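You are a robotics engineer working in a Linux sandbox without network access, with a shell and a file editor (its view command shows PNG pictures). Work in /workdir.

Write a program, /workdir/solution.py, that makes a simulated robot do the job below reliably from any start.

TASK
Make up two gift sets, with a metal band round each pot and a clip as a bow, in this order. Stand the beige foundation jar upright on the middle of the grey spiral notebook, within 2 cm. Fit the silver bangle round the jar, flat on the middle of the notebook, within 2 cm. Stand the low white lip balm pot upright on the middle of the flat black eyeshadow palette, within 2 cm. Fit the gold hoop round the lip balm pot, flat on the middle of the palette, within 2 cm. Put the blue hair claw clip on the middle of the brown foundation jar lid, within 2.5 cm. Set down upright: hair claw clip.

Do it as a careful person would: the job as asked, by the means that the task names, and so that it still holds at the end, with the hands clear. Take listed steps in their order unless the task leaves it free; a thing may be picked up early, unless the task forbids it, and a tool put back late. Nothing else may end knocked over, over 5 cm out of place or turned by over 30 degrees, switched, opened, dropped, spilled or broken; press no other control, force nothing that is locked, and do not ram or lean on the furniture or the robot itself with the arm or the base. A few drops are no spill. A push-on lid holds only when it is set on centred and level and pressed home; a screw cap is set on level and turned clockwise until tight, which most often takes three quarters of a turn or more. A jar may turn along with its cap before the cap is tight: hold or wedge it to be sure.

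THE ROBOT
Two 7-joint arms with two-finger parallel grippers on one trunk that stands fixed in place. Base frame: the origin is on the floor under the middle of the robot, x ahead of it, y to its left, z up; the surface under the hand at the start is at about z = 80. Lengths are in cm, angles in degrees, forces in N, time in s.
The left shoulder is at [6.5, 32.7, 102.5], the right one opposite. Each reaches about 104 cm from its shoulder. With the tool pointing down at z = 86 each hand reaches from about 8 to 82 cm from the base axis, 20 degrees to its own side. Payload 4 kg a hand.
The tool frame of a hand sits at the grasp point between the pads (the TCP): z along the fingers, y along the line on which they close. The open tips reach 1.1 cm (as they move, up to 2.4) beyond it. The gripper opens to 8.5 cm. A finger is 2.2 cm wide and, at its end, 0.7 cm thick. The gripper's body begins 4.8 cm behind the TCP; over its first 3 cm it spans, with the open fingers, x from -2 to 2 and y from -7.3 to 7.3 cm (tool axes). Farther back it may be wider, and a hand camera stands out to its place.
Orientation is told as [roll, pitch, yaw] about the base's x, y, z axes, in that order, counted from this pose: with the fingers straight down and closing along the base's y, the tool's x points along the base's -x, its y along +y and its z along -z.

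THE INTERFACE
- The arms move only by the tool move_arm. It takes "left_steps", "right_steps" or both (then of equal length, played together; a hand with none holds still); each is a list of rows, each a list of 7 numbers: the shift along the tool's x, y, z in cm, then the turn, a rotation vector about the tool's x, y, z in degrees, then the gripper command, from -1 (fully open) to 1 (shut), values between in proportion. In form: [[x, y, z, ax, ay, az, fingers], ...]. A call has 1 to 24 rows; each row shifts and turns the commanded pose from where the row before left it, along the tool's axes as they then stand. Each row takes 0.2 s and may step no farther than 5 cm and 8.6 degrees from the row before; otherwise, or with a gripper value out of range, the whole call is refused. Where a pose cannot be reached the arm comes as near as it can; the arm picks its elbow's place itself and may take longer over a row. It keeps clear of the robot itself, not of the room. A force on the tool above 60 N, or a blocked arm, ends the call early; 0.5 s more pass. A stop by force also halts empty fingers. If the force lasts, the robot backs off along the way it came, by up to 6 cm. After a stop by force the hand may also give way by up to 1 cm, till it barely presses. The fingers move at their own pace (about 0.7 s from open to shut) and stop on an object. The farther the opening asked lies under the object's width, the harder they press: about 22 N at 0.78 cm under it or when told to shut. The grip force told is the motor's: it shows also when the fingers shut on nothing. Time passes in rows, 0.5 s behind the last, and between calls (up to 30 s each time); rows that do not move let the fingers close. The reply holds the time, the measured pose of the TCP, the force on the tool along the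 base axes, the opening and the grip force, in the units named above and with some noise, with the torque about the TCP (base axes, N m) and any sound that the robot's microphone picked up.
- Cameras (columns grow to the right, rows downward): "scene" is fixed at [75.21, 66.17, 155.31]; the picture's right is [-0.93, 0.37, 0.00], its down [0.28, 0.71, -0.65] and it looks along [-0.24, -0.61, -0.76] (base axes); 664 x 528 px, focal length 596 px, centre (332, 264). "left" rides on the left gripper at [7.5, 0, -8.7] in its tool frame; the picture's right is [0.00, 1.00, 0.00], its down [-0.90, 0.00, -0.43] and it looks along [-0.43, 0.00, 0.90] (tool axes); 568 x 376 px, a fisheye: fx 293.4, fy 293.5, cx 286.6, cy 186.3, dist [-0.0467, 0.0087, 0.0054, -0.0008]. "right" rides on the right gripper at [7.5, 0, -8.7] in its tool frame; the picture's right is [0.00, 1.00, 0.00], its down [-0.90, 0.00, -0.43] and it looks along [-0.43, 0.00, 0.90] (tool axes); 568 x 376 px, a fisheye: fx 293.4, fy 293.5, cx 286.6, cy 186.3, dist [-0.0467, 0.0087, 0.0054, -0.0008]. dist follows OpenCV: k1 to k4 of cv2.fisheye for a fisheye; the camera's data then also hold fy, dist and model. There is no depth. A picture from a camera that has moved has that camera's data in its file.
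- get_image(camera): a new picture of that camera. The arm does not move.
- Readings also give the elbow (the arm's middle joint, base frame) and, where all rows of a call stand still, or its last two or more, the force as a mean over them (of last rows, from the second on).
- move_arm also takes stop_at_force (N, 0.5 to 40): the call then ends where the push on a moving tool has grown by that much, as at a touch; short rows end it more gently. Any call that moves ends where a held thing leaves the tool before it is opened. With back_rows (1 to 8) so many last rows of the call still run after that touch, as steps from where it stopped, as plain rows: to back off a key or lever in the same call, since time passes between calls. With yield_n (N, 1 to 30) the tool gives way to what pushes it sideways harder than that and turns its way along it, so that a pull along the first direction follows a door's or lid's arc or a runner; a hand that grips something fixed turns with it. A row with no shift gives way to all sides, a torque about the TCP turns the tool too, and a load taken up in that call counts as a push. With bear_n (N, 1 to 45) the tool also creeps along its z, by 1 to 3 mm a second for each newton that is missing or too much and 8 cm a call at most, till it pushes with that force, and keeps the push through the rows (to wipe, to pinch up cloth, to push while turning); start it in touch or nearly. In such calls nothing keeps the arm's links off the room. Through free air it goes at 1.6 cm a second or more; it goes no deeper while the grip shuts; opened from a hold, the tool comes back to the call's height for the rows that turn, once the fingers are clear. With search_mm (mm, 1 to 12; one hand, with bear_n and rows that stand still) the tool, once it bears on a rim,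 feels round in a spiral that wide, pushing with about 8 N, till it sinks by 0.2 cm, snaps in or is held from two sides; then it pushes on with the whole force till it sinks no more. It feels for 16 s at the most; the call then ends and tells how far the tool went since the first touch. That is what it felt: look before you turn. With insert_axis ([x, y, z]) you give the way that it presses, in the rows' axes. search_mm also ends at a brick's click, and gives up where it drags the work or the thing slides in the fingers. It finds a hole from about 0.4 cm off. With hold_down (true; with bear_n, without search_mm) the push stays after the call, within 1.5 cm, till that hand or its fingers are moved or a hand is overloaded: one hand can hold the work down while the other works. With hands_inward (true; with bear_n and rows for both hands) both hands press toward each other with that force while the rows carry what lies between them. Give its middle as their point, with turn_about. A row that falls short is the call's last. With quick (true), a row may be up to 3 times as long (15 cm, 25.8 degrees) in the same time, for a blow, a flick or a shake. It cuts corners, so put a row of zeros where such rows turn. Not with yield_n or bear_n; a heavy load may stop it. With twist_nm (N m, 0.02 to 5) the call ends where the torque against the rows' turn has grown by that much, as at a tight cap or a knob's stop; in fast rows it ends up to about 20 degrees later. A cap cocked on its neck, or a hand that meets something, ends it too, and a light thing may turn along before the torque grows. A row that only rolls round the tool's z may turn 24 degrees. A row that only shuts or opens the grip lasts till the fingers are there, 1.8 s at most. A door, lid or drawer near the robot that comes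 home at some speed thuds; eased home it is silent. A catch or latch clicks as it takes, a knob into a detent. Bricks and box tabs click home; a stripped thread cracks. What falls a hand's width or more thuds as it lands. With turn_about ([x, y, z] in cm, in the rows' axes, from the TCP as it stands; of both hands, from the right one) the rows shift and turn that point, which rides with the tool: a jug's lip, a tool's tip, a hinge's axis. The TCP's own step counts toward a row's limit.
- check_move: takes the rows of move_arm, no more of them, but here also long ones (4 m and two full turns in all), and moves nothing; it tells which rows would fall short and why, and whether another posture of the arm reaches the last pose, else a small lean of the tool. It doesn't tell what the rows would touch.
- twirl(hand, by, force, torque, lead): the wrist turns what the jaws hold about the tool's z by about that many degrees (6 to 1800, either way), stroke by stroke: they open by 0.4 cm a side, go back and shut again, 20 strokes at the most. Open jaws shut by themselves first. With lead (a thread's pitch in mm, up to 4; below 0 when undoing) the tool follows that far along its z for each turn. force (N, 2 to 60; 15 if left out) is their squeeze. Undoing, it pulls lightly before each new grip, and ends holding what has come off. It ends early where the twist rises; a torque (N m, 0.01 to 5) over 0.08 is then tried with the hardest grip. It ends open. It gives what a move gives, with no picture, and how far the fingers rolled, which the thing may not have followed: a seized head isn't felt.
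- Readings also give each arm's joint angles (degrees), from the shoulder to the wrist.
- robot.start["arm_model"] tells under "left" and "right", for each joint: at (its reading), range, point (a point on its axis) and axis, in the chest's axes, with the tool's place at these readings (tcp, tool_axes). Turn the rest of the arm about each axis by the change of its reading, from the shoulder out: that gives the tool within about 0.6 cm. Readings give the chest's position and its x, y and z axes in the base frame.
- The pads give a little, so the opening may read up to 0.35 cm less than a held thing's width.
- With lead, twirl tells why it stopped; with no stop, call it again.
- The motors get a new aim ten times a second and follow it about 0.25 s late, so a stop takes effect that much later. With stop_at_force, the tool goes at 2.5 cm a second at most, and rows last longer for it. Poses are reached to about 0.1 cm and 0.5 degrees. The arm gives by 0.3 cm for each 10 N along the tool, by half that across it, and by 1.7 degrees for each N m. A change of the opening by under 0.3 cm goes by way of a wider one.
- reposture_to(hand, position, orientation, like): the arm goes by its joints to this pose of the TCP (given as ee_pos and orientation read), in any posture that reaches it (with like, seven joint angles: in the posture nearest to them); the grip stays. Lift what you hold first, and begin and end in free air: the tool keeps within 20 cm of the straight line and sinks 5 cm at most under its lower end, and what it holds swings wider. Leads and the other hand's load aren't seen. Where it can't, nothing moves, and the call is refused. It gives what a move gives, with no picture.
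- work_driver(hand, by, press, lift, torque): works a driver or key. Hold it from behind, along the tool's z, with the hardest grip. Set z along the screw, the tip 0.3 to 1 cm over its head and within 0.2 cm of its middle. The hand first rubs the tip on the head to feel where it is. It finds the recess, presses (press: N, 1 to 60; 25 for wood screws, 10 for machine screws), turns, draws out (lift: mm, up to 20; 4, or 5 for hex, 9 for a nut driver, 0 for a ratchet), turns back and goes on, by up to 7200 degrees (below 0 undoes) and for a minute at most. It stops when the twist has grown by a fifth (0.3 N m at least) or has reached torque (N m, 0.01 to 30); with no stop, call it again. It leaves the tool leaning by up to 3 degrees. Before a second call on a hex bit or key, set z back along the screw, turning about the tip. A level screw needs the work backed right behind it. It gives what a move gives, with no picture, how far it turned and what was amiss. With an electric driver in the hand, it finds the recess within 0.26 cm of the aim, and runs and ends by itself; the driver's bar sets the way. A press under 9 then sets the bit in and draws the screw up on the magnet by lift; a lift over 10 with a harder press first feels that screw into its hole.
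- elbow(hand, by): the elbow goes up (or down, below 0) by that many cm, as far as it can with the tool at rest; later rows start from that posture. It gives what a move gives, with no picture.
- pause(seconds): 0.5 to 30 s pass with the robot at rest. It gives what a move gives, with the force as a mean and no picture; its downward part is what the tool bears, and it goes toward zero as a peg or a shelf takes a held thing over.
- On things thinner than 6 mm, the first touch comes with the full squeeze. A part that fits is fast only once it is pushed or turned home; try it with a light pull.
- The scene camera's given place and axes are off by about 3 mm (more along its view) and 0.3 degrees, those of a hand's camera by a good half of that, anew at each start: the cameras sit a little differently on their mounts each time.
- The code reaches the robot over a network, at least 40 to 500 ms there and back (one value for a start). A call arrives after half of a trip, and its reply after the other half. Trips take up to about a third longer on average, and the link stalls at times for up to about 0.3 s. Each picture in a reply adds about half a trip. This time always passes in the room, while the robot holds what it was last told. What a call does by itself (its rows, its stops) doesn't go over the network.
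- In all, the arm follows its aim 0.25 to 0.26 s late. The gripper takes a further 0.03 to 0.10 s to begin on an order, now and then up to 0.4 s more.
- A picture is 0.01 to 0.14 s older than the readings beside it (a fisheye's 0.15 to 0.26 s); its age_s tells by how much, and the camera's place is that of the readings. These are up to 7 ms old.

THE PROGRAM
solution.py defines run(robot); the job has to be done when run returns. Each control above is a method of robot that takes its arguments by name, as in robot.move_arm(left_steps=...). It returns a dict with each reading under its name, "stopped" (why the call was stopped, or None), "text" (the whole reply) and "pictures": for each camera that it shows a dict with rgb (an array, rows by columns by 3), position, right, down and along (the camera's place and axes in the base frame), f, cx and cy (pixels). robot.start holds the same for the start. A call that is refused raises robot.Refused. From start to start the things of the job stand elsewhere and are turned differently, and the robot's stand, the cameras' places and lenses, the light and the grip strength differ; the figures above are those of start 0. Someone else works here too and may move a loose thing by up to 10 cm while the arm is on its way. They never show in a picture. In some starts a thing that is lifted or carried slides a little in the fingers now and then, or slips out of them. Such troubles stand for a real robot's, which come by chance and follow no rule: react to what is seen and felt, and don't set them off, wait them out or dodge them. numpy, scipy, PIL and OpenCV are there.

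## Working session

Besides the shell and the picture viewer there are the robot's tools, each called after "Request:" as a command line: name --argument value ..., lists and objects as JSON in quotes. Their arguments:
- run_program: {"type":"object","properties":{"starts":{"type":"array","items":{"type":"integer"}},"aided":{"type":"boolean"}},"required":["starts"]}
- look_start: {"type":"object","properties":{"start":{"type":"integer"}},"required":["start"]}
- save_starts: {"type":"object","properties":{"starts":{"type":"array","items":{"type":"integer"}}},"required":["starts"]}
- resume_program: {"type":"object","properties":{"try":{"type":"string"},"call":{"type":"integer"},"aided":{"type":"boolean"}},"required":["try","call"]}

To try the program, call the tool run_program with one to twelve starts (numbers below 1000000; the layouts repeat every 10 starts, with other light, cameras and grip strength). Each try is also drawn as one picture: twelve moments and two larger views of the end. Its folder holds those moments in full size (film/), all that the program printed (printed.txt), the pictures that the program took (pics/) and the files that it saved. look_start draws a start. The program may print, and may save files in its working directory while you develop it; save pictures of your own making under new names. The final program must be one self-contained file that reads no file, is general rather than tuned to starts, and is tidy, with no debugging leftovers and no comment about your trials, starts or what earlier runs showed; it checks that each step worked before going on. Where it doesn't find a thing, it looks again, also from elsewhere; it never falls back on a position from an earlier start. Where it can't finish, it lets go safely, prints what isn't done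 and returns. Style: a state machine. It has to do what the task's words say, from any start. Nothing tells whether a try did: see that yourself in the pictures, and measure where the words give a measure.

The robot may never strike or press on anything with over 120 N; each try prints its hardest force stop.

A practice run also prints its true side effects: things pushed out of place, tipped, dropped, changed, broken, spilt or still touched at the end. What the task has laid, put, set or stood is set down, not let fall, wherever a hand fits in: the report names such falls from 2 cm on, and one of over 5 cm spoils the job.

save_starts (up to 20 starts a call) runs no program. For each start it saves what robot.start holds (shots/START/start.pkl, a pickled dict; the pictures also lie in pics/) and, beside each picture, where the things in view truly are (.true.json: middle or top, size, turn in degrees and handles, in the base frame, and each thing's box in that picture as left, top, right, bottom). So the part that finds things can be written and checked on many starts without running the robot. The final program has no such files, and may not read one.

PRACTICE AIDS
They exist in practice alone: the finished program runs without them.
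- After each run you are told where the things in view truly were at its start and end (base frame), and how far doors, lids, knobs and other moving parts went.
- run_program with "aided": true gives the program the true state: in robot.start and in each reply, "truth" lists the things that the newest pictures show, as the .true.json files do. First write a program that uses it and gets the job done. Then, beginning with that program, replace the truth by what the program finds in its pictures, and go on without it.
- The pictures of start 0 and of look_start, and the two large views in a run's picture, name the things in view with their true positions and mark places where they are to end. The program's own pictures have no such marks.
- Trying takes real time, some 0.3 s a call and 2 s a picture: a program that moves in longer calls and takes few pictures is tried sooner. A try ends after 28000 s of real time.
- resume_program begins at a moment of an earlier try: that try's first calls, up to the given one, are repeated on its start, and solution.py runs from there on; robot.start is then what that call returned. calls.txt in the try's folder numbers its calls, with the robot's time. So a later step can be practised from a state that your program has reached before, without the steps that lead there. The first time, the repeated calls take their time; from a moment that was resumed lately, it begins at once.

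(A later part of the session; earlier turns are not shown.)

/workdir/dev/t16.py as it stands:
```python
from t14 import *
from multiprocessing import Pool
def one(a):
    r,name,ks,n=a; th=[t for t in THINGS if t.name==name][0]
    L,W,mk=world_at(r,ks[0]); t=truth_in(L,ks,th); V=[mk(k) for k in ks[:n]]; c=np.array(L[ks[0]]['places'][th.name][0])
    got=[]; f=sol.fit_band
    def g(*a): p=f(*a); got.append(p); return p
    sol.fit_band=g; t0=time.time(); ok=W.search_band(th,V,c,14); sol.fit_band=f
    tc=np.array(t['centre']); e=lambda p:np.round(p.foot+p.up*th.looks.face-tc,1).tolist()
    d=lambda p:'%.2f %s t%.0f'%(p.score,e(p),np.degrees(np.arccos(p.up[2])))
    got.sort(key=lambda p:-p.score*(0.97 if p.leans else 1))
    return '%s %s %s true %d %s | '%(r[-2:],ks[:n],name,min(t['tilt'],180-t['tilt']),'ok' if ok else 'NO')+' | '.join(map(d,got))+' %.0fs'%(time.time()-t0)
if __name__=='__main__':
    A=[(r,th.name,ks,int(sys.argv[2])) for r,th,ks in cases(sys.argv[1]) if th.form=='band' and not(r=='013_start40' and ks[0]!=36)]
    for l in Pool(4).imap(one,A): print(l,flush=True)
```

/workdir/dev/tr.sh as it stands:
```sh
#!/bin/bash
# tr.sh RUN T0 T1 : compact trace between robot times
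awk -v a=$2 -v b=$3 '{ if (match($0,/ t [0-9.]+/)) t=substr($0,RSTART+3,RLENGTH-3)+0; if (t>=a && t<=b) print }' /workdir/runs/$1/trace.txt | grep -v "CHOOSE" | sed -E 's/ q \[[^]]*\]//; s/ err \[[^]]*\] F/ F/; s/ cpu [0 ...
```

Request:
run_program --starts '[50,51,52,53,54,55]' --aided true

```text
start 50: the program ran to its end; ended at 801 s after 413 calls; force stops 0; side effects: foundation tipped; picture: runs/015_start50/film.png
truly, at the start (base frame, cm): foundation jar middle [73.5, 33.9, 82.8], turned -120.0 degrees; spiral notebook middle [48.5, -1.7, 80.7], turned -135.0 degrees; bangle middle [63.3, 7.4, 80.2], turned -65.0 degrees; lip balm pot middle [71.6, 29.3, 81.1], turned -125.0 degrees; eyeshadow palette middle [54.9, 15.9, 80.4], turned 67.0 degrees; hoop earring middle [72.7, 2.1, 80.2], turned -64.0 degrees; hair claw clip middle [66.5, 16.6, 81.6], turned -125.0 degrees; foundation jar lid middle [73.5, 33.9, 84.7], turned -120.0 degrees; notebook cover middle [49.2, -1.8, 81.0], turned to -0.0 degrees (shut 0.0, open 180.0); perfume bottle cap middle [67.2, 24.4, 85.9], turned -120.0 degrees; eyeshadow palette lid middle [55.0, 15.9, 81.3], turned to -0.0 degrees (shut 0.0, open 120.0); hair cream tube middle [75.7, 24.4, 96.7], turned -117.0 degrees; perfume bottle middle [67.2, 24.4, 83.1], turned -120.0 degrees; lip balm pot lid middle [71.6, 29.3, 82.1], turned -125.0 degrees; hair claw clip middle [68.9, 20.1, 81.2], turned -147.0 degrees; hair claw jaw middle [67.6, 15.9, 81.4], turned to -0.0 degrees (shut 0.0, open 50.0)
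truly, at the end (base frame, cm): foundation jar middle [65.8, 17.0, 82.4], turned 13.0 degrees; spiral notebook middle [48.5, -1.7, 80.7], turned -135.0 degrees; bangle middle [63.7, 9.3, 80.2], turned -65.0 degrees; lip balm pot middle [54.3, 13.3, 82.6], turned -143.0 degrees; eyeshadow palette middle [55.0, 15.6, 80.4], turned 66.0 degrees; hoop earring middle [58.7, 5.1, 80.2], turned 53.0 degrees; hair claw clip middle [69.3, 16.2, 81.6], turned -81.0 degrees; foundation jar lid middle [65.3, 18.9, 82.4], turned 13.0 degrees; lip balm pot lid middle [54.3, 13.3, 83.6], turned -143.0 degrees; eyeshadow palette lid middle [55.0, 15.6, 81.3], turned to -0.0 degrees (shut 0.0, open 120.0); perfume bottle cap middle [67.2, 24.4, 85.9], turned -120.0 degrees; perfume bottle middle [67.2, 24.4, 83.1], turned -120.0 degrees; hair cream tube middle [75.7, 24.4, 96.7], turned -117.0 degrees; hair claw clip middle [69.5, 20.3, 81.2], turned -144.0 degrees; hair claw jaw middle [70.1, 19.4, 80.9], turned to -0.0 degrees (shut 0.0, open 50.0); hair claw jaw middle [70.6, 16.3, 81.4], turned to -0.0 degrees (shut 0.0, open 50.0)
truly, parts that move: notebook cover turns from 0 (shut) to 180 (open) degrees: -0 at the start, -0 to -0 on the way, -0 at the end; eyeshadow palette lid turns from 0 (shut) to 120 (open) degrees: -0 at the start, -0 to -0 on the way, -0 at the end; hair claw jaw turns from 0 (shut) to 50 (open) degrees: -0 at the start, -0 to -0 on the way, -0 at the end; hair claw jaw turns from 0 (shut) to 50 (open) degrees: -0 at the start, -0 to -0 on the way, -0 at the end; hair claw jaw turns from 0 (shut) to 50 (open) degrees: -0 at the start, -0 to -0 on the way, -0 at the end; hair claw jaw turns from 0 (shut) to 50 (open) degrees: -0 at the start, -0 to -0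 on the way, -0 at the end; hair claw jaw turns from 0 (shut) to 50 (open) degrees: -0 at the start, -0 to -0 on the way, -0 at the end; trinket box lid turns from 0 (shut) to 110 (open) degrees: 21.8 at the start, 21.8 to 21.8 on the way, 21.8 at the end
[jar 94s] Setback in CARRY: test drop
[jar 158s] Setback in FIND: the foundation jar is not to be seen
[jar 215s] Setback in FIND: the foundation jar is not to be seen
[jar 272s] Setback in FIND: the foundation jar is not to be seen
[pot 307s] Setback in CARRY: test drop
[pot 340s] Setback in GRIP: the fingers met something beside the lip balm pot
[pot 374s] Setback in GRIP: the fingers met something beside the lip balm pot
[hoop 455s] Setback in CARRY: test drop
[hoop 503s] Setback in GRIP: the fingers missed the hoop
[hoop 564s] Setback in GRIP: the fingers missed the hoop
[hoop 614s] Setback in GRIP: the fingers met something beside the hoop
[hoop 656s] Setback in GRIP: the fingers met something beside the hoop
[hoop 700s] Setback in GRIP: the fingers met something beside the hoop
[hoop 745s] Setback in GRIP: the fingers missed the hoop
[hoop 790s] Setback in GRIP: the fingers met something beside the hoop
[hoop 801s] Not done: stand the foundation jar on the notebook.
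[hoop 801s] Not done: fit the bangle round the jar.
[hoop 801s] Not done: fit the hoop round the lip balm pot.
[hoop 801s] Not done: put the hair claw clip on the lid of the jar.

start 51: the program ran to its end; ended at 544 s after 280 calls; force stops 0; side effects: foundation tipped; balm pot tipped; balm pot was dropped, not set down; picture: runs/015_start51/film.png
truly, at the start (base frame, cm): foundation jar middle [77.0, 37.4, 82.8], turned -120.0 degrees; spiral notebook middle [54.4, 1.8, 80.7], turned -139.0 degrees; bangle middle [82.3, 0.7, 80.2], turned 25.0 degrees; lip balm pot middle [75.1, 32.8, 81.1], turned -125.0 degrees; eyeshadow palette middle [59.0, 21.6, 80.4], turned -135.0 degrees; hoop earring middle [74.8, 9.9, 80.2], turned -29.0 degrees; hair claw clip middle [70.1, 20.2, 81.6], turned -125.0 degrees; foundation jar lid middle [77.0, 37.4, 84.7], turned -120.0 degrees; notebook cover middle [55.1, 1.6, 81.0], turned to -0.0 degrees (shut 0.0, open 180.0); eyeshadow palette lid middle [59.0, 21.6, 81.3], turned to -0.0 degrees (shut 0.0, open 120.0); perfume bottle cap middle [70.7, 28.0, 85.9], turned -120.0 degrees; hair cream tube middle [79.2, 27.9, 96.7], turned -117.0 degrees; perfume bottle middle [70.7, 28.0, 83.1], turned -120.0 degrees
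truly, at the end (base frame, cm): foundation jar middle [67.4, 15.8, 82.4], turned -137.0 degrees; spiral notebook middle [54.4, 1.8, 80.7], turned -139.0 degrees; bangle middle [82.3, 0.7, 80.2], turned 25.0 degrees; eyeshadow palette middle [59.0, 21.5, 80.4], turned -134.0 degrees; hoop earring middle [74.8, 9.9, 80.2], turned -29.0 degrees; hair claw clip middle [70.1, 20.2, 81.6], turned -125.0 degrees; foundation jar lid middle [68.7, 14.4, 82.4], turned -137.0 degrees; eyeshadow palette lid middle [59.0, 21.5, 81.3], turned to -0.0 degrees (shut 0.0, open 120.0); perfume bottle cap middle [70.7, 28.0, 85.9], turned -120.0 degrees; perfume bottle middle [70.7, 28.0, 83.1], turned -120.0 degrees; hair cream tube middle [79.2, 27.9, 96.7], turned -117.0 degrees; hair claw jaw middle [71.1, 19.4, 81.4], turned to -0.0 degrees (shut 0.0, open 50.0); hair claw clip middle [72.4, 23.6, 81.2], turned -147.0 degrees; notebook cover middle [55.1, 1.6, 81.0], turned to -0.0 degrees (shut 0.0, open 180.0); hair claw jaw middle [73.0, 22.7, 80.9], turned to -0.0 degrees (shut 0.0, open 50.0); lipstick cap middle [77.3, 22.5, 85.0], turned -115.0 degrees
truly, parts that move: notebook cover turns from 0 (shut) to 180 (open) degrees: -0 at the start, -0 to -0 on the way, -0 at the end; eyeshadow palette lid turns from 0 (shut) to 120 (open) degrees: -0 at the start, -0 to -0 on the way, -0 at the end; hair claw jaw turns from 0 (shut) to 50 (open) degrees: -0 at the start, -0 to -0 on the way, -0 at the end; hair claw jaw turns from 0 (shut) to 50 (open) degrees: -0 at the start, -0 to -0 on the way, -0 at the end; hair claw jaw turns from 0 (shut) to 50 (open) degrees: -0 at the start, -0 to -0 on the way, -0 at the end; hair claw jaw turns from 0 (shut) to 50 (open) degrees: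 -0 at the start, -0 to -0 on the way, -0 at the end; hair claw jaw turns from 0 (shut) to 50 (open) degrees: -0 at the start, -0 to -0 on the way, -0 at the end; trinket box lid turns from 0 (shut) to 110 (open) degrees: 21.8 at the start, 21.8 to 21.8 on the way, 21.8 at the end
[jar 94s] Setback in CARRY: test drop
[jar 156s] Setback in FIND: the foundation jar is not to be seen
[jar 225s] Setback in FIND: the foundation jar is not to be seen
[jar 293s] Setback in FIND: the foundation jar is not to be seen
[pot 325s] Setback in CARRY: test drop
[pot 388s] Setback in FIND: the lip balm pot is not to be seen
[pot 458s] Setback in FIND: the lip balm pot is not to be seen
[pot 528s] Setback in FIND: the lip balm pot is not to be seen
[pot 544s] Not done: stand the foundation jar on the notebook.
[pot 544s] Not done: fit the bangle round the jar.
[pot 544s] Not done: stand the lip balm pot on the palette.
[pot 544s] Not done: fit the hoop round the lip balm pot.
[pot 544s] Not done: put the hair claw clip on the lid of the jar.

start 52: the program ran to its end; ended at 983 s after 521 calls; force stops 0; side effects: claw blue tipped; bangle tipped; picture: runs/015_start52/film.png
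truly, at the start (base frame, cm): foundation jar middle [77.0, 30.3, 82.8], turned -120.0 degrees; spiral notebook middle [52.0, -5.2, 80.7], turned -135.0 degrees; bangle middle [71.0, 3.4, 80.2], turned 124.0 degrees; lip balm pot middle [75.1, 25.7, 81.1], turned -125.0 degrees; eyeshadow palette middle [57.6, 9.8, 80.4], turned -46.0 degrees; hoop earring middle [80.5, -0.9, 80.2], turned 22.0 degrees; hair claw clip middle [70.1, 13.1, 81.6], turned -125.0 degrees; foundation jar lid middle [77.0, 30.3, 84.7], turned -120.0 degrees; notebook cover middle [52.7, -5.3, 81.0], turned to -0.0 degrees (shut 0.0, open 180.0); eyeshadow palette lid middle [57.6, 9.8, 81.3], turned to -0.0 degrees (shut 0.0, open 120.0); perfume bottle cap middle [70.7, 20.9, 85.9], turned -120.0 degrees; hair cream tube middle [79.2, 20.8, 96.7], turned -117.0 degrees; perfume bottle middle [70.7, 20.9, 83.1], turned -120.0 degrees; lip balm pot lid middle [75.1, 25.7, 82.1], turned -125.0 degrees; hair claw clip middle [72.4, 16.5, 81.2], turned -147.0 degrees; hair claw jaw middle [71.1, 12.3, 81.4], turned to -0.0 degrees (shut 0.0, open 50.0)
truly, at the end (base frame, cm): foundation jar middle [53.0, -5.3, 83.9], turned 171.0 degrees; spiral notebook middle [52.0, -5.2, 80.7], turned -135.0 degrees; bangle middle [56.7, -5.5, 84.4], turned 110.0 degrees; lip balm pot middle [58.0, 9.7, 82.6], turned -121.0 degrees; eyeshadow palette middle [58.0, 10.0, 80.4], turned -43.0 degrees; hoop earring middle [57.9, 9.8, 81.7], turned 46.0 degrees; hair claw clip middle [59.1, 3.4, 81.2], turned 139.0 degrees; foundation jar lid middle [53.0, -5.3, 85.8], turned 171.0 degrees; lip balm pot lid middle [58.0, 9.7, 83.6], turned -121.0 degrees; eyeshadow palette lid middle [58.0, 9.9, 81.3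], turned to -0.0 degrees (shut 0.0, open 120.0); perfume bottle cap middle [70.7, 20.9, 85.9], turned -120.0 degrees; perfume bottle middle [70.7, 20.9, 83.1], turned -120.0 degrees; hair cream tube middle [79.2, 20.8, 96.7], turned -117.0 degrees; hair claw jaw middle [58.5, 2.7, 82.1], turned to -0.0 degrees (shut 0.0, open 50.0); hair claw clip middle [72.4, 16.5, 81.2], turned -147.0 degrees; notebook cover middle [52.7, -5.3, 81.0], turned to -0.0 degrees (shut 0.0, open 180.0)
truly, parts that move: notebook cover turns from 0 (shut) to 180 (open) degrees: -0 at the start, -0 to -0 on the way, -0 at the end; eyeshadow palette lid turns from 0 (shut) to 120 (open) degrees: -0 at the start, -0 to -0 on the way, -0 at the end; hair claw jaw turns from 0 (shut) to 50 (open) degrees: -0 at the start, -0 to -0 on the way, -0 at the end; hair claw jaw turns from 0 (shut) to 50 (open) degrees: -0 at the start, -0 to -0 on the way, -0 at the end; hair claw jaw turns from 0 (shut) to 50 (open) degrees: -0 at the start, -0 to -0 on the way, -0 at the end; hair claw jaw turns from 0 (shut) to 50 (open) degrees: -0 at the start, -0 to -0 on the way, -0 at the end; hair claw jaw turns from 0 (shut) to 50 (open) degrees: -0 at the start, -0 to -0 on the way, -0 at the end; trinket box lid turns from 0 (shut) to 110 (open) degrees: 21.8 at the start, 21.8 to 21.8 on the way, 21.8 at the end
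[jar 92s] Setback in CARRY: test drop
[bangle 182s] Setback in CARRY: test drop
[bangle 239s] Setback in CARRY: test drop
[bangle 301s] Setback in FIND: the bangle is not to be seen
[bangle 366s] Setback in FIND: the bangle is not to be seen
[pot 399s] Setback in CARRY: test drop
[hoop 479s] Setback in CARRY: test drop
[hoop 584s] Setback in CARRY: test drop
[clip 730s] Setback in CARRY: test drop
[clip 767s] Setback in GRIP: the fingers met something beside the hair claw clip
[clip 803s] Setback in GRIP: the fingers met something beside the hair claw clip
[clip 840s] Setback in GRIP: the fingers met something beside the hair claw clip
[clip 877s] Setback in GRIP: the fingers met something beside the hair claw clip
[clip 910s] Setback in GRIP: the fingers met something beside the hair claw clip
[clip 941s] Setback in GRIP: the fingers met something beside the hair claw clip
[clip 971s] Setback in GRIP: the fingers met something beside the hair claw clip
[clip 983s] Not done: fit the bangle round the jar.
[clip 983s] Not done: put the hair claw clip on the lid of the jar.

start 53: the program ran to its end; ended at 1068 s after 525 calls; force stops 0; side effects: claw blue tipped; hoop tipped; picture: runs/015_start53/film.png
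truly, at the start (base frame, cm): foundation jar middle [73.5, 33.9, 82.8], turned -120.0 degrees; spiral notebook middle [54.3, -7.5, 80.7], turned 48.0 degrees; bangle middle [60.5, 8.9, 80.2], turned 22.0 degrees; lip balm pot middle [71.6, 29.3, 81.1], turned -125.0 degrees; eyeshadow palette middle [55.5, 18.0, 80.4], turned -135.0 degrees; hoop earring middle [74.5, -0.4, 80.2], turned 15.0 degrees; hair claw clip middle [66.5, 16.6, 81.6], turned -125.0 degrees; foundation jar lid middle [73.5, 33.9, 84.7], turned -120.0 degrees; notebook cover middle [53.6, -7.4, 81.0], turned to -0.0 degrees (shut 0.0, open 180.0); perfume bottle cap middle [67.2, 24.4, 85.9], turned -120.0 degrees; eyeshadow palette lid middle [55.5, 18.1, 81.3], turned to -0.0 degrees (shut 0.0, open 120.0); hair cream tube middle [75.7, 24.4, 96.7], turned -117.0 degrees; perfume bottle middle [67.2, 24.4, 83.1], turned -120.0 degrees; lip balm pot lid middle [71.6, 29.3, 82.1], turned -125.0 degrees; hair claw clip middle [68.9, 20.1, 81.2], turned -147.0 degrees; hair claw jaw middle [67.6, 15.9, 81.4], turned to -0.0 degrees (shut 0.0, open 50.0)
truly, at the end (base frame, cm): foundation jar middle [53.2, -7.0, 83.9], turned 125.0 degrees; spiral notebook middle [54.3, -7.5, 80.7], turned 48.0 degrees; bangle middle [53.3, -7.0, 81.3], turned -116.0 degrees; lip balm pot middle [55.5, 17.8, 82.6], turned -118.0 degrees; eyeshadow palette middle [55.4, 18.0, 80.4], turned -135.0 degrees; hoop earring middle [57.5, 15.8, 82.5], turned 32.0 degrees; hair claw clip middle [55.9, 5.8, 80.5], turned -81.0 degrees; foundation jar lid middle [53.2, -7.0, 85.8], turned 125.0 degrees; lip balm pot lid middle [55.5, 17.8, 83.6], turned -118.0 degrees; eyeshadow palette lid middle [55.4, 18.0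, 81.3], turned to -0.0 degrees (shut 0.0, open 120.0); perfume bottle cap middle [67.2, 24.4, 85.9], turned -120.0 degrees; perfume bottle middle [67.2, 24.4, 83.1], turned -120.0 degrees; hair cream tube middle [75.7, 24.4, 96.7], turned -117.0 degrees; hair claw jaw middle [56.0, 5.8, 81.8], turned to -0.0 degrees (shut 0.0, open 50.0); hair claw clip middle [68.9, 20.1, 81.2], turned -147.0 degrees; hair claw jaw middle [69.4, 19.2, 80.9], turned to -0.0 degrees (shut 0.0, open 50.0)
truly, parts that move: notebook cover turns from 0 (shut) to 180 (open) degrees: -0 at the start, -0 to -0 on the way, -0 at the end; eyeshadow palette lid turns from 0 (shut) to 120 (open) degrees: -0 at the start, -0 to -0 on the way, -0 at the end; hair claw jaw turns from 0 (shut) to 50 (open) degrees: -0 at the start, -0 to -0 on the way, -0 at the end; hair claw jaw turns from 0 (shut) to 50 (open) degrees: -0 at the start, -0 to -0 on the way, -0 at the end; hair claw jaw turns from 0 (shut) to 50 (open) degrees: -0 at the start, -0 to -0 on the way, -0 at the end; hair claw jaw turns from 0 (shut) to 50 (open) degrees: -0 at the start, -0 to -0 on the way, -0 at the end; hair claw jaw turns from 0 (shut) to 50 (open) degrees: -0 at the start, -0 to -0 on the way, -0 at the end; trinket box lid turns from 0 (shut) to 110 (open) degrees: 21.8 at the start, 21.8 to 21.8 on the way, 21.8 at the end
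[jar 100s] Setback in CARRY: test drop
[jar 103s] Setback in LAY_DOWN: the foundation jar has slid in the fingers
[bangle 195s] Setback in CARRY: test drop
[bangle 316s] Setback in CARRY: test drop
[pot 419s] Setback in CARRY: test drop
[hoop 502s] Setback in CARRY: test drop
[hoop 558s] Setback in CARRY: test drop
[hoop 640s] Setback in FIND: the hoop is not to be seen
[hoop 727s] Setback in FIND: the hoop is not to be seen
[clip 768s] Setback in CARRY: test drop
[clip 806s] Setback in GRIP: the fingers missed the hair claw clip
[clip 846s] Setback in GRIP: the fingers missed the hair claw clip
[clip 888s] Setback in GRIP: the fingers missed the hair claw clip
[clip 931s] Setback in GRIP: the fingers missed the hair claw clip
[clip 972s] Setback in GRIP: the fingers missed the hair claw clip
[clip 1011s] Setback in GRIP: the fingers missed the hair claw clip
[clip 1053s] Setback in GRIP: the fingers missed the hair claw clip
[clip 1068s] Not done: fit the hoop round the lip balm pot.
[clip 1068s] Not done: put the hair claw clip on the lid of the jar.

start 54: the program ran to its end; ended at 849 s after 402 calls; force stops 0; side effects: none; picture: runs/015_start54/film.png
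truly, at the start (base frame, cm): foundation jar middle [77.0, 30.3, 82.8], turned -120.0 degrees; spiral notebook middle [61.4, -14.3, 80.7], turned 132.0 degrees; bangle middle [65.8, 4.9, 80.2], turned -135.0 degrees; lip balm pot middle [75.1, 25.7, 81.1], turned -125.0 degrees; eyeshadow palette middle [61.1, 13.4, 80.4], turned -139.0 degrees; hoop earring middle [78.7, -1.8, 80.2], turned -32.0 degrees; hair claw clip middle [70.1, 13.1, 81.6], turned -125.0 degrees; foundation jar lid middle [77.0, 30.3, 84.7], turned -120.0 degrees; notebook cover middle [61.2, -15.0, 81.0], turned to -0.0 degrees (shut 0.0, open 180.0); perfume bottle cap middle [70.7, 20.9, 85.9], turned -120.0 degrees; eyeshadow palette lid middle [61.1, 13.5, 81.3], turned to -0.0 degrees (shut 0.0, open 120.0); perfume bottle middle [70.7, 20.9, 83.1], turned -120.0 degrees; hair cream tube middle [79.2, 20.8, 96.7], turned -117.0 degrees; lip balm pot lid middle [75.1, 25.7, 82.1], turned -125.0 degrees; hair claw clip middle [72.4, 16.5, 81.2], turned -147.0 degrees; hair claw jaw middle [71.1, 12.3, 81.4], turned to -0.0 degrees (shut 0.0, open 50.0)
truly, at the end (base frame, cm): foundation jar middle [63.9, 7.4, 82.8], turned 177.0 degrees; spiral notebook middle [61.4, -14.3, 80.7], turned 132.0 degrees; bangle middle [64.3, 6.8, 80.2], turned -143.0 degrees; lip balm pot middle [61.3, 13.7, 82.6], turned -110.0 degrees; eyeshadow palette middle [61.1, 13.6, 80.4], turned -140.0 degrees; hoop earring middle [61.4, 13.7, 81.7], turned -32.0 degrees; hair claw clip middle [70.1, 13.1, 81.6], turned -125.0 degrees; foundation jar lid middle [63.9, 7.4, 84.7], turned 177.0 degrees; lip balm pot lid middle [61.3, 13.7, 83.6], turned -110.0 degrees; eyeshadow palette lid middle [61.1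, 13.6, 81.3], turned to -0.0 degrees (shut 0.0, open 120.0); perfume bottle cap middle [72.1, 22.1, 85.9], turned -131.0 degrees; perfume bottle middle [72.1, 22.1, 83.1], turned -131.0 degrees; hair cream tube middle [79.2, 20.8, 96.7], turned -117.0 degrees; hair claw clip middle [72.4, 16.5, 81.2], turned -147.0 degrees; hair claw jaw middle [71.1, 12.3, 81.4], turned to -0.0 degrees (shut 0.0, open 50.0); hair claw jaw middle [73.0, 15.6, 80.9], turned to -0.0 degrees (shut 0.0, open 50.0)
truly, parts that move: notebook cover turns from 0 (shut) to 180 (open) degrees: -0 at the start, -0 to -0 on the way, -0 at the end; eyeshadow palette lid turns from 0 (shut) to 120 (open) degrees: -0 at the start, -0 to -0 on the way, -0 at the end; hair claw jaw turns from 0 (shut) to 50 (open) degrees: -0 at the start, -0 to -0 on the way, -0 at the end; hair claw jaw turns from 0 (shut) to 50 (open) degrees: -0 at the start, -0 to -0 on the way, -0 at the end; hair claw jaw turns from 0 (shut) to 50 (open) degrees: -0 at the start, -0 to -0 on the way, -0 at the end; hair claw jaw turns from 0 (shut) to 50 (open) degrees: -0 at the start, -0 to -0 on the way, -0 at the end; hair claw jaw turns from 0 (shut) to 50 (open) degrees: -0 at the start, -0 to -0 on the way, -0 at the end; trinket box lid turns from 0 (shut) to 110 (open) degrees: 21.8 at the start, 21.8 to 21.8 on the way, 21.8 at the end
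[jar 97s] Setback in CARRY: test drop
[jar 163s] Setback in FIND: the foundation jar is not to be seen
[jar 231s] Setback in FIND: the foundation jar is not to be seen
[jar 299s] Setback in FIND: the foundation jar is not to be seen
[pot 332s] Setback in CARRY: test drop
[hoop 426s] Setback in CARRY: test drop
[hoop 480s] Setback in CARRY: test drop
[hoop 535s] Setback in GRIP: the fingers missed the hoop
[hoop 588s] Setback in GRIP: the fingers missed the hoop
[hoop 654s] Setback in GRIP: the fingers missed the hoop
[hoop 711s] Setback in GRIP: the fingers missed the hoop
[hoop 849s] Not done: stand the foundation jar on the notebook.
[hoop 849s] Not done: fit the bangle round the jar.
[hoop 849s] Not done: put the hair claw clip on the lid of the jar.

start 55: the program ran to its end; ended at 814 s after 418 calls; force stops 0; side effects: foundation tipped; picture: runs/015_start55/film.png
truly, at the start (base frame, cm): foundation jar middle [73.5, 33.9, 82.8], turned -120.0 degrees; spiral notebook middle [48.5, -1.7, 80.7], turned -135.0 degrees; bangle middle [60.6, 7.4, 80.2], turned 61.0 degrees; lip balm pot middle [71.6, 29.3, 81.1], turned -125.0 degrees; eyeshadow palette middle [55.5, 18.0, 80.4], turned -135.0 degrees; hoop earring middle [74.6, -4.9, 80.2], turned -166.0 degrees; hair claw clip middle [66.6, 16.6, 81.6], turned -125.0 degrees; foundation jar lid middle [73.5, 33.9, 84.7], turned -120.0 degrees; eyeshadow palette lid middle [55.5, 18.0, 81.3], turned to -0.0 degrees (shut 0.0, open 120.0); perfume bottle cap middle [67.2, 24.4, 85.9], turned -120.0 degrees; notebook cover middle [49.2, -1.8, 81.0], turned to -0.0 degrees (shut 0.0, open 180.0); perfume bottle middle [67.2, 24.4, 83.1], turned -120.0 degrees; hair cream tube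 middle [75.7, 24.4, 96.7], turned -117.0 degrees; lip balm pot lid middle [71.6, 29.3, 82.1], turned -125.0 degrees; hair claw clip middle [68.9, 20.0, 81.2], turned -147.0 degrees; hair claw jaw middle [67.6, 15.8, 81.4], turned to -0.0 degrees (shut 0.0, open 50.0)
truly, at the end (base frame, cm): foundation jar middle [59.4, 6.2, 82.6], turned 175.0 degrees; spiral notebook middle [48.5, -1.7, 80.7], turned -135.0 degrees; bangle middle [59.7, 7.8, 80.2], turned 63.0 degrees; lip balm pot middle [58.5, 17.9, 82.6], turned -99.0 degrees; eyeshadow palette middle [58.5, 17.8, 80.4], turned -131.0 degrees; hoop earring middle [63.1, 12.5, 80.4], turned -151.0 degrees; hair claw clip middle [66.6, 16.6, 81.6], turned -125.0 degrees; foundation jar lid middle [58.3, 4.7, 82.9], turned 175.0 degrees; lip balm pot lid middle [58.5, 17.9, 83.6], turned -99.0 degrees; eyeshadow palette lid middle [58.5, 17.9, 81.3], turned to -0.0 degrees (shut 0.0, open 120.0); perfume bottle cap middle [67.2, 24.4, 85.9], turned -120.0 degrees; perfume bottle middle [67.2, 24.4, 83.1], turned -120.0 degrees; hair cream tube middle [75.7, 24.4, 96.7], turned -117.0 degrees; hair claw clip middle [68.9, 20.0, 81.2], turned -147.0 degrees; hair claw jaw middle [67.6, 15.9, 81.4], turned to -0.0 degrees (shut 0.0, open 50.0); hair claw jaw middle [69.4, 19.1, 80.9], turned to -0.0 degrees (shut 0.0, open 50.0)
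truly, parts that move: eyeshadow palette lid turns from 0 (shut) to 120 (open) degrees: -0 at the start, -0 to -0 on the way, -0 at the end; notebook cover turns from 0 (shut) to 180 (open) degrees: -0 at the start, -0 to -0 on the way, -0 at the end; hair claw jaw turns from 0 (shut) to 50 (open) degrees: -0 at the start, -0 to -0 on the way, -0 at the end; hair claw jaw turns from 0 (shut) to 50 (open) degrees: -0 at the start, -0 to -0 on the way, -0 at the end; hair claw jaw turns from 0 (shut) to 50 (open) degrees: -0 at the start, -0 to -0 on the way, -0 at the end; hair claw jaw turns from 0 (shut) to 50 (open) degrees: -0 at the start, -0 to -0 on the way, -0 at the end; trinket box lid turns from 0 (shut) to 110 (open) degrees: 21.8 at the start, 21.8 to 21.8 on the way, 21.8 at the end; hair cream tube flip lid turns from 0 (shut) to 150 (open) degrees: -0 at the start, -0 to -0 on the way, -0 at the end
[jar 94s] Setback in CARRY: test drop
[jar 152s] Setback in FIND: the foundation jar is not to be seen
[jar 210s] Setback in FIND: the foundation jar is not to be seen
[jar 265s] Setback in FIND: the foundation jar is not to be seen
[pot 298s] Setback in CARRY: test drop
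[hoop 394s] Setback in CARRY: test drop
[hoop 458s] Setback in CARRY: test drop
[hoop 506s] Setback in GRIP: the arm does not reach its goal
[hoop 550s] Setback in GRIP: the fingers met something beside the hoop
[hoop 607s] Setback in GRIP: the fingers missed the hoop
[hoop 692s] Setback in GRIP: the fingers met something beside the hoop
[hoop 745s] Setback in GRIP: the fingers met something beside the hoop
[hoop 804s] Setback in GRIP: the fingers met something beside the hoop
[hoop 814s] Not done: stand the foundation jar on the notebook.
[hoop 814s] Not done: fit the bangle round the jar.
[hoop 814s] Not done: fit the hoop round the lip balm pot.
[hoop 814s] Not done: put the hair claw clip on the lid of the jar.
```

```bash
cd /workdir/dev; python drops.py 015 2>&1 | cut -c1-150; python t16.py 015 3 | cut -c1-170
```

```text
--- start50
jar  d 17.2 z 83.3 pic 10 -> dist 24.9 tilt 90 z [79.4, 85.3] | FIND: the foundation jar is;FIND: the foundation jar is;FIND: the foundation jar is
pot  d 6.6 z 83.3 pic 42 -> dist 9.5 tilt 0 z [80.0, 82.2] | GRIP: the fingers met something;GRIP: the fingers met something;carry
hoop  d 3.7 z 85.9 pic 58 -> dist 5.8 tilt 22 z [79.8, 82.7] | GRIP: the fingers missed the;GRIP: the fingers missed the;GRIP: the fingers met somethi
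--- start51
jar  d 19.4 z 83.3 pic 10 -> dist 18.8 tilt 90 z [79.9, 84.8] | FIND: the foundation jar is;FIND: the foundation jar is;FIND: the foundation jar is
pot  d 8.2 z 83.3 pic 42 -> dist 14.0 tilt 88 z [-0.7, 5.4] | FIND: the lip balm pot;FIND: the lip balm pot;FIND: the lip balm pot;stand the foundatio
--- start52
jar  d 26.7 z 81.2 pic 10 -> dist 25.0 tilt 0 z [80.0, 85.6] | carry
bangle  d 5.1 z 88.9 pic 18 -> dist 6.7 tilt 0 z [81.1, 81.6] | carry
bangle  d 1.7 z 88.9 pic 22 -> dist 3.7 tilt 65 z [79.6, 89.3] | FIND: the bangle is not;FIND: the bangle is not
pot  d 4.5 z 83.3 pic 44 -> dist 6.7 tilt 0 z [80.0, 82.2] | carry
hoop  d 3.6 z 85.9 pic 52 -> dist 6.7 tilt 20 z [79.9, 82.5] | carry
hoop  d 1.5 z 85.9 pic 60 -> dist 2.9 tilt 33 z [81.2, 85.3] | carry
clip  d 8.2 z 83.3 pic 72 -> dist 10.5 tilt 59 z [79.8, 82.7] | GRIP: the fingers met something;GRIP: the fingers met something;GRIP: the fingers met 
--- start53
jar  d 14.5 z 83.3 pic 10 -> dist 15.5 tilt 0 z [80.0, 85.6] | LAY_DOWN: the foundation jar has;carry
bangle  d 4.0 z 88.9 pic 18 -> dist 9.2 tilt 16 z [79.8, 82.7] | carry
bangle  d 0.9 z 88.9 pic 26 -> dist 7.4 tilt 180 z [81.1, 81.6] | carry
pot  d 6.7 z 83.3 pic 34 -> dist 7.8 tilt 0 z [80.0, 82.2] | carry
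hoop  d 3.8 z 85.9 pic 42 -> dist 19.0 tilt 0 z [80.0, 80.3] | carry
hoop  d 1.9 z 85.9 pic 46 -> dist 2.8 tilt 55 z [79.3, 85.8] | FIND: the hoop is not;FIND: the hoop is not
clip  d 12.0 z 82.9 pic 68 -> dist 12.7 tilt 94 z [79.9, 81.2] | GRIP: the fingers missed the;GRIP: the fingers missed the;GRIP: the fingers missed th
--- start54
jar  d 23.4 z 83.3 pic 10 -> dist 19.4 tilt 0 z [80.0, 85.6] | FIND: the foundation jar is;FIND: the foundation jar is;FIND: the foundation jar is
pot  d 9.9 z 83.3 pic 42 -> dist 11.5 tilt 0 z [80.0, 82.2] | carry
hoop  d 5.6 z 85.9 pic 50 -> dist 8.8 tilt 0 z [80.0, 80.3] | carry
hoop  d 0.0 z 85.9 pic 54 -> dist 0.0 tilt 0 z [81.5, 81.8] | GRIP: the fingers missed the;GRIP: the fingers missed the;GRIP: the fingers missed the;G
--- start55
jar  d 13.8 z 83.3 pic 10 -> dist 13.0 tilt 83 z [79.6, 85.7] | FIND: the foundation jar is;FIND: the foundation jar is;FIND: the foundation jar is
pot  d 1.9 z 83.3 pic 42 -> dist 15.3 tilt 0 z [81.1, 83.3] | carry;carry
hoop  d 2.3 z 85.9 pic 51 -> dist 16.0 tilt 0 z [80.0, 80.3] | carry
hoop  d 1.8 z 85.9 pic 55 -> dist 7.2 tilt 5 z [79.9, 81.0] | GRIP: the arm does not;GRIP: the fingers met something;GRIP: the fingers missed the;GRIP
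50 [58, 59, 60] hoop true 22 ok | 0.57 [0.1, 0.2, -0.0] t21 | 0.48 [-0.0, 1.0, 0.8] t15 | 0.42 [-0.1, 1.1, 1.2] t15 22s
52 [18, 19, 20] bangle true 0 ok | 0.61 [-0.2, 0.2, 0.0] t0 | 0.28 [0.2, 13.8, 1.2] t42 | 0.26 [-0.4, 13.7, 1.1] t10 15s
52 [22, 23, 24] bangle true 65 NO | 0.28 [2.6, 13.8, -2.6] t7 | 0.27 [2.2, 13.6, -1.8] t14 | 0.26 [2.8, 13.9, -3.2] t16 16s
52 [52, 53, 54] hoop true 20 ok | 0.60 [0.0, 0.0, -0.0] t21 | 0.44 [-0.4, 0.2, 1.0] t20 | 0.38 [-0.6, 0.2, 1.6] t24 26s
52 [60, 61, 62] hoop true 33 ok | 0.54 [0.1, -0.2, -0.4] t32 | 0.53 [0.0, 0.0, -0.1] t31 | 0.43 [0.4, -0.3, -1.6] t29 23s
53 [18, 19, 20] bangle true 16 ok | 0.67 [-0.1, 0.1, -0.1] t15 | 0.52 [-0.2, 0.1, 0.1] t0 | 0.17 [-8.6, -3.2, 4.0] t91 17s
53 [26, 27, 28] bangle true 0 ok | 0.63 [-0.0, 0.1, 0.0] t0 | 0.63 [0.1, 0.0, -0.6] t8 | 0.24 [3.7, -18.4, 1.3] t14 17s
53 [42, 43, 44] hoop true 0 ok | 0.75 [0.0, 0.1, -0.0] t0 | 0.36 [-5.6, -11.5, 1.7] t13 | 0.31 [-9.8, 16.1, 2.9] t30 26s
53 [46, 47, 48] hoop true 55 NO | 0.50 [9.7, 8.7, -1.6] t15 | 0.42 [10.3, 8.8, -0.0] t17 | 0.37 [8.7, 7.9, 0.9] t49 23s
54 [50, 51, 52] hoop true 0 ok | 0.75 [0.0, 0.1, -0.0] t0 | 0.57 [0.0, 0.6, 1.0] t0 | 0.34 [8.8, 7.6, 1.8] t7 19s
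54 [54, 55, 56] hoop true 0 ok | 0.46 [0.0, 0.2, 0.4] t17 | 0.43 [-0.1, 0.2, 0.6] t13 | 0.40 [11.1, 7.9, -0.5] t23 18s
55 [51, 52, 53] hoop true 0 ok | 0.59 [-0.3, 0.3, -0.0] t0 | 0.31 [-12.4, -1.8, 2.5] t30 | 0.28 [8.1, 10.8, 4.0] t65 15s
55 [55, 56, 57] hoop true 5 ok | 0.51 [-0.3, 0.3, -0.2] t0 | 0.42 [-0.6, 0.5, 0.8] t0 | 0.36 [-0.8, 0.5, 1.2] t0 13s
```

```bash
cd /workdir/dev; for s in 50 51 54 55; do echo "-- $s"; grep -B3 -m1 DROP /workdir/runs/015_start$s/trace.txt | sed -E 's/ q \[[^]]*\]//; s/err \[[^]]*\]//' | cut -c1-170; done; echo; echo natural setbacks; for d in /workdir/runs/0{08,09,10,11,12,14}*; do grep -H "Setback" $d/printed.txt | sed 's#/workdir/runs/##; s#/printed.txt##' | cut -c1-130; done; ls /workdir/runs | cut -c1-3 | uniq -c | tr '\n' ' '; ./tr.sh 015_start50 485 505 150
```

```text
-- 50
  mv 2  t 87.6 [72.95, 34.28, 86.68] h-25 t32  F [-1.2, 0.5, -1.1] w 4.68 36.4  
  mv 23  t 92.8 [60.98, 10.97, 88.75] h-60 t32  F [-0.4, -0.2, -0.3] w 5.15 0.1  
  mv 1  t 93.8 [60.98, 10.97, 88.74] h-60 t32  F [0.4, -0.1, 0.2] w 3.67 0.0  
  DROP foundation jar d 17.2 z 83.3
-- 51
  mv 2  t 87.8 [76.97, 37.31, 86.84] h-20 t32  F [0.3, 0.0, -1.0] w 4.64 22.4  
  mv 21  t 92.6 [65.06, 18.09, 89.0] h-42 t32  F [-0.3, 0.4, 0.9] w 5.21 0.0  
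  mv 1  t 93.7 [65.06, 18.09, 89.0] h-42 t32  F [-1.0, -0.3, 0.3] w 3.7 0.1  
  DROP foundation jar d 19.4 z 83.3
-- 54
  mv 2  t 90.3 [76.69, 30.34, 86.67] h-25 t32  F [1.2, 0.1, -0.5] w 4.66 29.8  
  mv 23  t 95.6 [63.87, 8.14, 88.96] h-50 t32  F [0.0, -0.1, 0.1] w 5.19 0.0  
  mv 1  t 96.7 [63.87, 8.14, 88.96] h-50 t32  F [-0.7, 0.3, 0.3] w 3.69 0.0  
  DROP foundation jar d 23.4 z 83.3
-- 55
  mv 19  t 91.1 [59.77, 13.23, 88.73] h-50 t32  F [-0.4, 0.0, -0.2] w 4.67 33.3  
  mv 8  t 93.3 [58.06, 8.5, 88.77] h-14 t32  F [-1.4, -0.8, 1.6] w 5.19 0.7  
  mv 1  t 94.3 [58.05, 8.51, 88.75] h-14 t32  F [0.0, 0.5, 0.3] w 3.67 0.0  
  DROP foundation jar d 13.8 z 83.3

natural setbacks
010_start0:[jar 319s] Setback in REVIEW: the bangle is not to be seen
010_start0:[bangle 379s] Setback in FIND: the bangle is not to be seen
011_start21:[bangle 118s] Setback in APPROACH: the bangle is no longer where it was
011_start22:[jar 82s] Setback in FIND: the foundation jar is not to be seen
011_start22:[jar 114s] Setback in FIND: the foundation jar is not to be seen
011_start22:[jar 149s] Setback in FIND: the foundation jar is not to be seen
011_start22:[pot 171s] Setback in GRIP: the fingers met something beside the lip balm pot
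011_start22:[pot 185s] Setback in GRIP: the fingers met something beside the lip balm pot
011_start22:[pot 199s] Setback in GRIP: the fingers met something beside the lip balm pot
011_start22:[pot 214s] Setback in GRIP: the fingers met something beside the lip balm pot
011_start22:[pot 228s] Setback in GRIP: the fingers met something beside the lip balm pot
011_start22:[pot 243s] Setback in GRIP: the fingers met something beside the lip balm pot
011_start22:[pot 257s] Setback in GRIP: the fingers met something beside the lip balm pot
011_start22:[pot 272s] Setback in GRIP: the fingers met something beside the lip balm pot
011_start23:[bangle 117s] Setback in APPROACH: the bangle is no longer where it was
011_start24:[bangle 193s] Setback in CARRY: the bangle does not go into its place
011_start24:[bangle 297s] Setback in CARRY: the bangle does not go into its place
011_start24:[bangle 394s] Setback in CARRY: the bangle does not go into its place
011_start24:[bangle 487s] Setback in CARRY: the bangle does not go into its place
011_start24:[bangle 585s] Setback in CARRY: the bangle does not go into its place
011_start24:[bangle 672s] Setback in CARRY: the bangle does not go into its place
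011_start24:[bangle 766s] Setback in CARRY: the bangle does not go into its place
011_start25:[jar 87s] Setback in CARRY: stopped in row 11 (left hand): the held thing left the tool; the commanded pose is now the
011_start25:[jar 113s] Setback in APPROACH: the foundation jar is no longer where it was
011_start25:[jar 169s] Setback in FIND: the foundation jar is not to be seen
011_start25:[jar 238s] Setback in FIND: the foundation jar is not to be seen
011_start25:[hoop 309s] Setback in CARRY: stopped in row 12 (left hand): the held thing left the tool; the commanded pose is now t
011_start26:[jar 94s] Setback in FIND: the foundation jar is not to be seen
011_start26:[jar 132s] Setback in FIND: the foundation jar is not to be seen
011_start26:[jar 172s] Setback in FIND: the foundation jar is not to be seen
011_start26:[pot 194s] Setback in GRIP: the fingers met something beside the lip balm pot
011_start26:[pot 208s] Setback in GRIP: the fingers met something beside the lip balm pot
011_start26:[pot 222s] Setback in GRIP: the fingers met something beside the lip balm pot
011_start26:[pot 236s] Setback in GRIP: the fingers met something beside the lip balm pot
011_start26:[pot 253s] Setback in GRIP: the fingers met something beside the lip balm pot
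011_start26:[pot 267s] Setback in GRIP: the fingers met something beside the lip balm pot
011_start26:[pot 281s] Setback in GRIP: the fingers met something beside the lip balm pot
011_start26:[pot 295s] Setback in GRIP: the fingers met something beside the lip balm pot
011_start27:[clip 259s] Setback in CARRY: the hair claw clip has slipped out
011_start27:[clip 278s] Setback in APPROACH: the hand has no room to grip the hair claw clip
011_start27:[clip 307s] Setback in CARRY: the foundation jar is no longer where it was
011_start27:[clip 377s] Setback in APPROACH: the hair claw clip has moved
011_start28:[bangle 113s] Setback in GRIP: stopped in row 2 (left hand): the held thing left the tool; the commanded pose is now t
011_start29:[bangle 117s] Setback in APPROACH: the bangle is no longer where it was
012_start30:[hoop 236s] Setback in APPROACH: the hoop is no longer where it was
012_start32:[hoop 242s] Setback in CARRY: stopped in row 5 (left hand): the held thing left the tool; the commanded pose is now th
012_start34:[hoop 233s] Setback in CARRY: stopped in row 13 (left hand): the held thing left the tool; the commanded pose is now t
012_start35:[bangle 149s] Setback in CARRY: the bangle has slipped out
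012_start35:[bangle 180s] Setback in CARRY: stopped in row 9 (left hand): the held thing left the tool; the commanded pose is now 
012_start35:[bangle 209s] Setback in CARRY: stopped in row 3 (left hand): the held thing left the tool; the commanded pose is now 
012_start36:[hoop 244s] Setback in CARRY: stopped in row 12 (left hand): the held thing left the tool; the commanded pose is now t
012_start37:[bangle 125s] Setback in APPROACH: the bangle is no longer where it was
012_start38:[hoop 221s] Setback in APPROACH: the hoop is no longer where it was
014_start48:Setback in CARRY: stopped in row 8 (left hand): the held thing left the tool; the commanded pose is now the measured o
      1 002       1 003       1 004       4 005       6 006       2 007       2 008       2 009       1 010       9 011      10 012       8 013       2 014       6 015   mv 20  t 491.2 [48.51, 25.16, 91.05] h-69 t33 F [0.8, 0.1, 0.1] w 7.19 0.2  ['left hand out of reach, approached as far as the arm can: row 1 (row 1
  mv 17  t 495.4 [54.06, 9.47, 85.18] h70 t40 F [0.3, -0.4, 0.6] w 7.19 0.0  
  pic 61
  see hoop OK 0.49 [54.32, 9.85, 80.87] yaw 0 err [-0.18, -0.15] tilt 22 yaw -73.0 z [79.8, 82.7]
== GRIP hoop t 498.6
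  mv 2  t 500.2 [53.93, 8.87, 83.57] h70 t40 F [-0.7, 0.9, -0.1] w 7.19 0.1  
  mv 4 s3 t 501.7 [53.88, 8.9, 82.27] h70 t40 F [-0.1, 0.3, 1.1] w 7.19 0.4 STOP4 the force on the tool changed by as much as was asked; the commanded
  mv 1  t 502.7 [53.98, 8.79, 82.64] h70 t40 F [0.4, -1.4, 5.8] w 4.51 1.5  
!! Setback in GRIP: the fingers missed the hoop
== RECOVER hoop t 502.7
```

```bash
cd /workdir/dev; ./tr.sh 011_start25 78 118 165 | head -32; echo ...; ./tr.sh 011_start27 250 280 165 | head -24
```

```text
  mv 1  t 78.5 [73.51, 33.99, 87.25] h-80 t32 F [0.8, 0.5, 0.3] w 6.02 0.0  
  mv 6 s3 t 80.4 [73.56, 34.0, 84.21] h-80 t32 F [-0.1, 0.3, 0.6] w 6.02 0.1  
  mv 1  t 81.7 [73.56, 34.0, 84.26] h-80 t32 F [-0.4, 0.4, 1.1] w 4.68 35.5  
  mv 2  t 82.7 [73.56, 33.85, 85.81] h-80 t32 F [-1.1, 0.3, -1.1] w 4.68 35.9  
== CARRY foundation jar t 82.7
  mv 2  t 84.4 [73.64, 33.75, 88.22] h-80 t32 F [0.1, 0.1, -1.0] w 4.68 35.6  
  mv 20  t 87.1 [60.97, 20.95, 93.38] h-80 t32 F [0.4, 0.0, -0.9] w 3.73 0.1 STOP11 the held thing left the tool; the commanded pose is now the measured  ['heard: th
!! Setback in CARRY: STOP11 the held thing left the tool; the commanded pose is now the measured one
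== RECOVER foundation jar t 87.1
  mv 1  t 89.2 [61.16, 21.21, 93.4] h-80 t32 F [0.6, -0.2, -0.3] w 3.73 0.1  
== FIND foundation jar t 89.2
  mv 1  t 90.5 [61.15, 21.2, 93.4] h-80 t32 F [0.2, 0.6, 0.3] w 6.05 0.1  
  mv 3  t 93.0 [60.89, 26.28, 92.82] h-87 t30 F [0.4, -0.3, 0.0] w 6.05 0.1  
  pic 10
  see foundation jar no 0.03 [61.85, 22.47, 80.0] yaw 0 err [14.35, -6.43] tilt 149 yaw 129.0 z [3.9, 11.6]
  mv 6  t 97.2 [60.27, 37.09, 92.87] h-87 t30 F [0.0, 0.0, 0.3] w 6.05 0.0  
  pic 11
  see foundation jar no 0.02 [62.3, 19.87, 80.0] yaw 0 err [14.8, -9.03] tilt 148 yaw 130.0 z [4.0, 11.7]
  see foundation jar OK 0.35 [60.65, 11.72, 80.0] yaw 0 err [13.15, -17.18] tilt 148 yaw 130.0 z [4.0, 11.7]
== APPROACH foundation jar t 98.3
  grasp foundation jar [60.53, 11.68, 84.2] h15 t32 cost 0.11 yaw 0
  mv 17  t 106.3 [60.6, 11.72, 89.96] h15 t32 F [0.6, -0.4, -0.1] w 6.05 0.1  
  mv 6 s3 t 111.5 [60.69, 11.76, 87.24] h15 t32 F [0.0, 0.4, 0.9] w 6.05 0.0  
  pic 12
  see foundation jar no 0.04 [59.55, 11.62, 80.0] yaw 0 err [12.25, -17.38] tilt 148 yaw 131.0 z [4.1, 11.8]
!! Setback in APPROACH: the foundation jar is no longer where it was
== RECOVER foundation jar t 112.7
  mv 5  t 116.8 [60.86, 11.96, 91.95] h15 t32 F [1.6, -0.3, 0.6] w 6.05 0.1  
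== FIND foundation jar t 116.8
...
  mv 6 s3 t 251.0 [70.43, 19.6, 82.85] h54 t15 F [0.1, 0.9, -0.6] w 4.23 0.0  
  mv 1  t 252.4 [70.45, 19.58, 82.97] h54 t15 F [-0.8, -0.4, -0.8] w 2.36 24.2  
  mv 2  t 253.7 [70.58, 19.5, 84.42] h54 t15 F [0.0, -1.0, 0.0] w 2.36 24.6  
== CARRY hair claw clip t 253.7
  mv 2  t 255.3 [70.62, 19.38, 87.18] h54 t15 F [0.1, 0.2, -0.2] w 2.36 24.3  
  mv 14  t 259.1 [50.39, -2.47, 91.27] h56 t15 F [0.9, -0.5, -0.3] w 1.68 4.6  
!! Setback in CARRY: the hair claw clip has slipped out
== RECOVER hair claw clip t 259.1
  mv 1  t 261.5 [50.5, -2.48, 91.89] h56 t15 F [-0.1, -0.5, 0.3] w 1.68 5.0  
== FIND hair claw clip t 261.5
  mv 1  t 262.8 [50.5, -2.52, 91.9] h56 t15 F [-0.8, -0.3, -0.3] w 4.21 0.0  
  mv 18  t 268.9 [48.72, 2.7, 92.73] h-68 t30 F [0.2, 0.8, -0.1] w 4.21 0.2  
  pic 26
  see hair claw clip no 0.00 [49.39, -3.38, 80.0] yaw -30 err [-5.73, -8.2] tilt 92 yaw 78.0 z [81.0, 85.2]
  mv 6  t 275.6 [44.57, 12.63, 92.66] h-68 t30 F [-0.8, 0.3, -0.2] w 4.21 0.0  
  pic 27
  see hair claw clip no 0.00 [49.39, -3.38, 80.0] yaw -30 err [-5.73, -8.2] tilt 92 yaw 78.0 z [81.0, 85.2]
  see hair claw clip OK 0.66 [56.65, 5.08, 81.1] yaw 147 err [1.53, 0.26] tilt 92 yaw 78.0 z [81.0, 85.2]
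== APPROACH hair claw clip t 278.4
  grasp hair claw clip [56.51, 5.17, 83.92] h-33 t8 cost 19.12 yaw 147
!! Setback in APPROACH: the hand has no room to grip the hair claw clip
== RECOVER hair claw clip t 278.4
```

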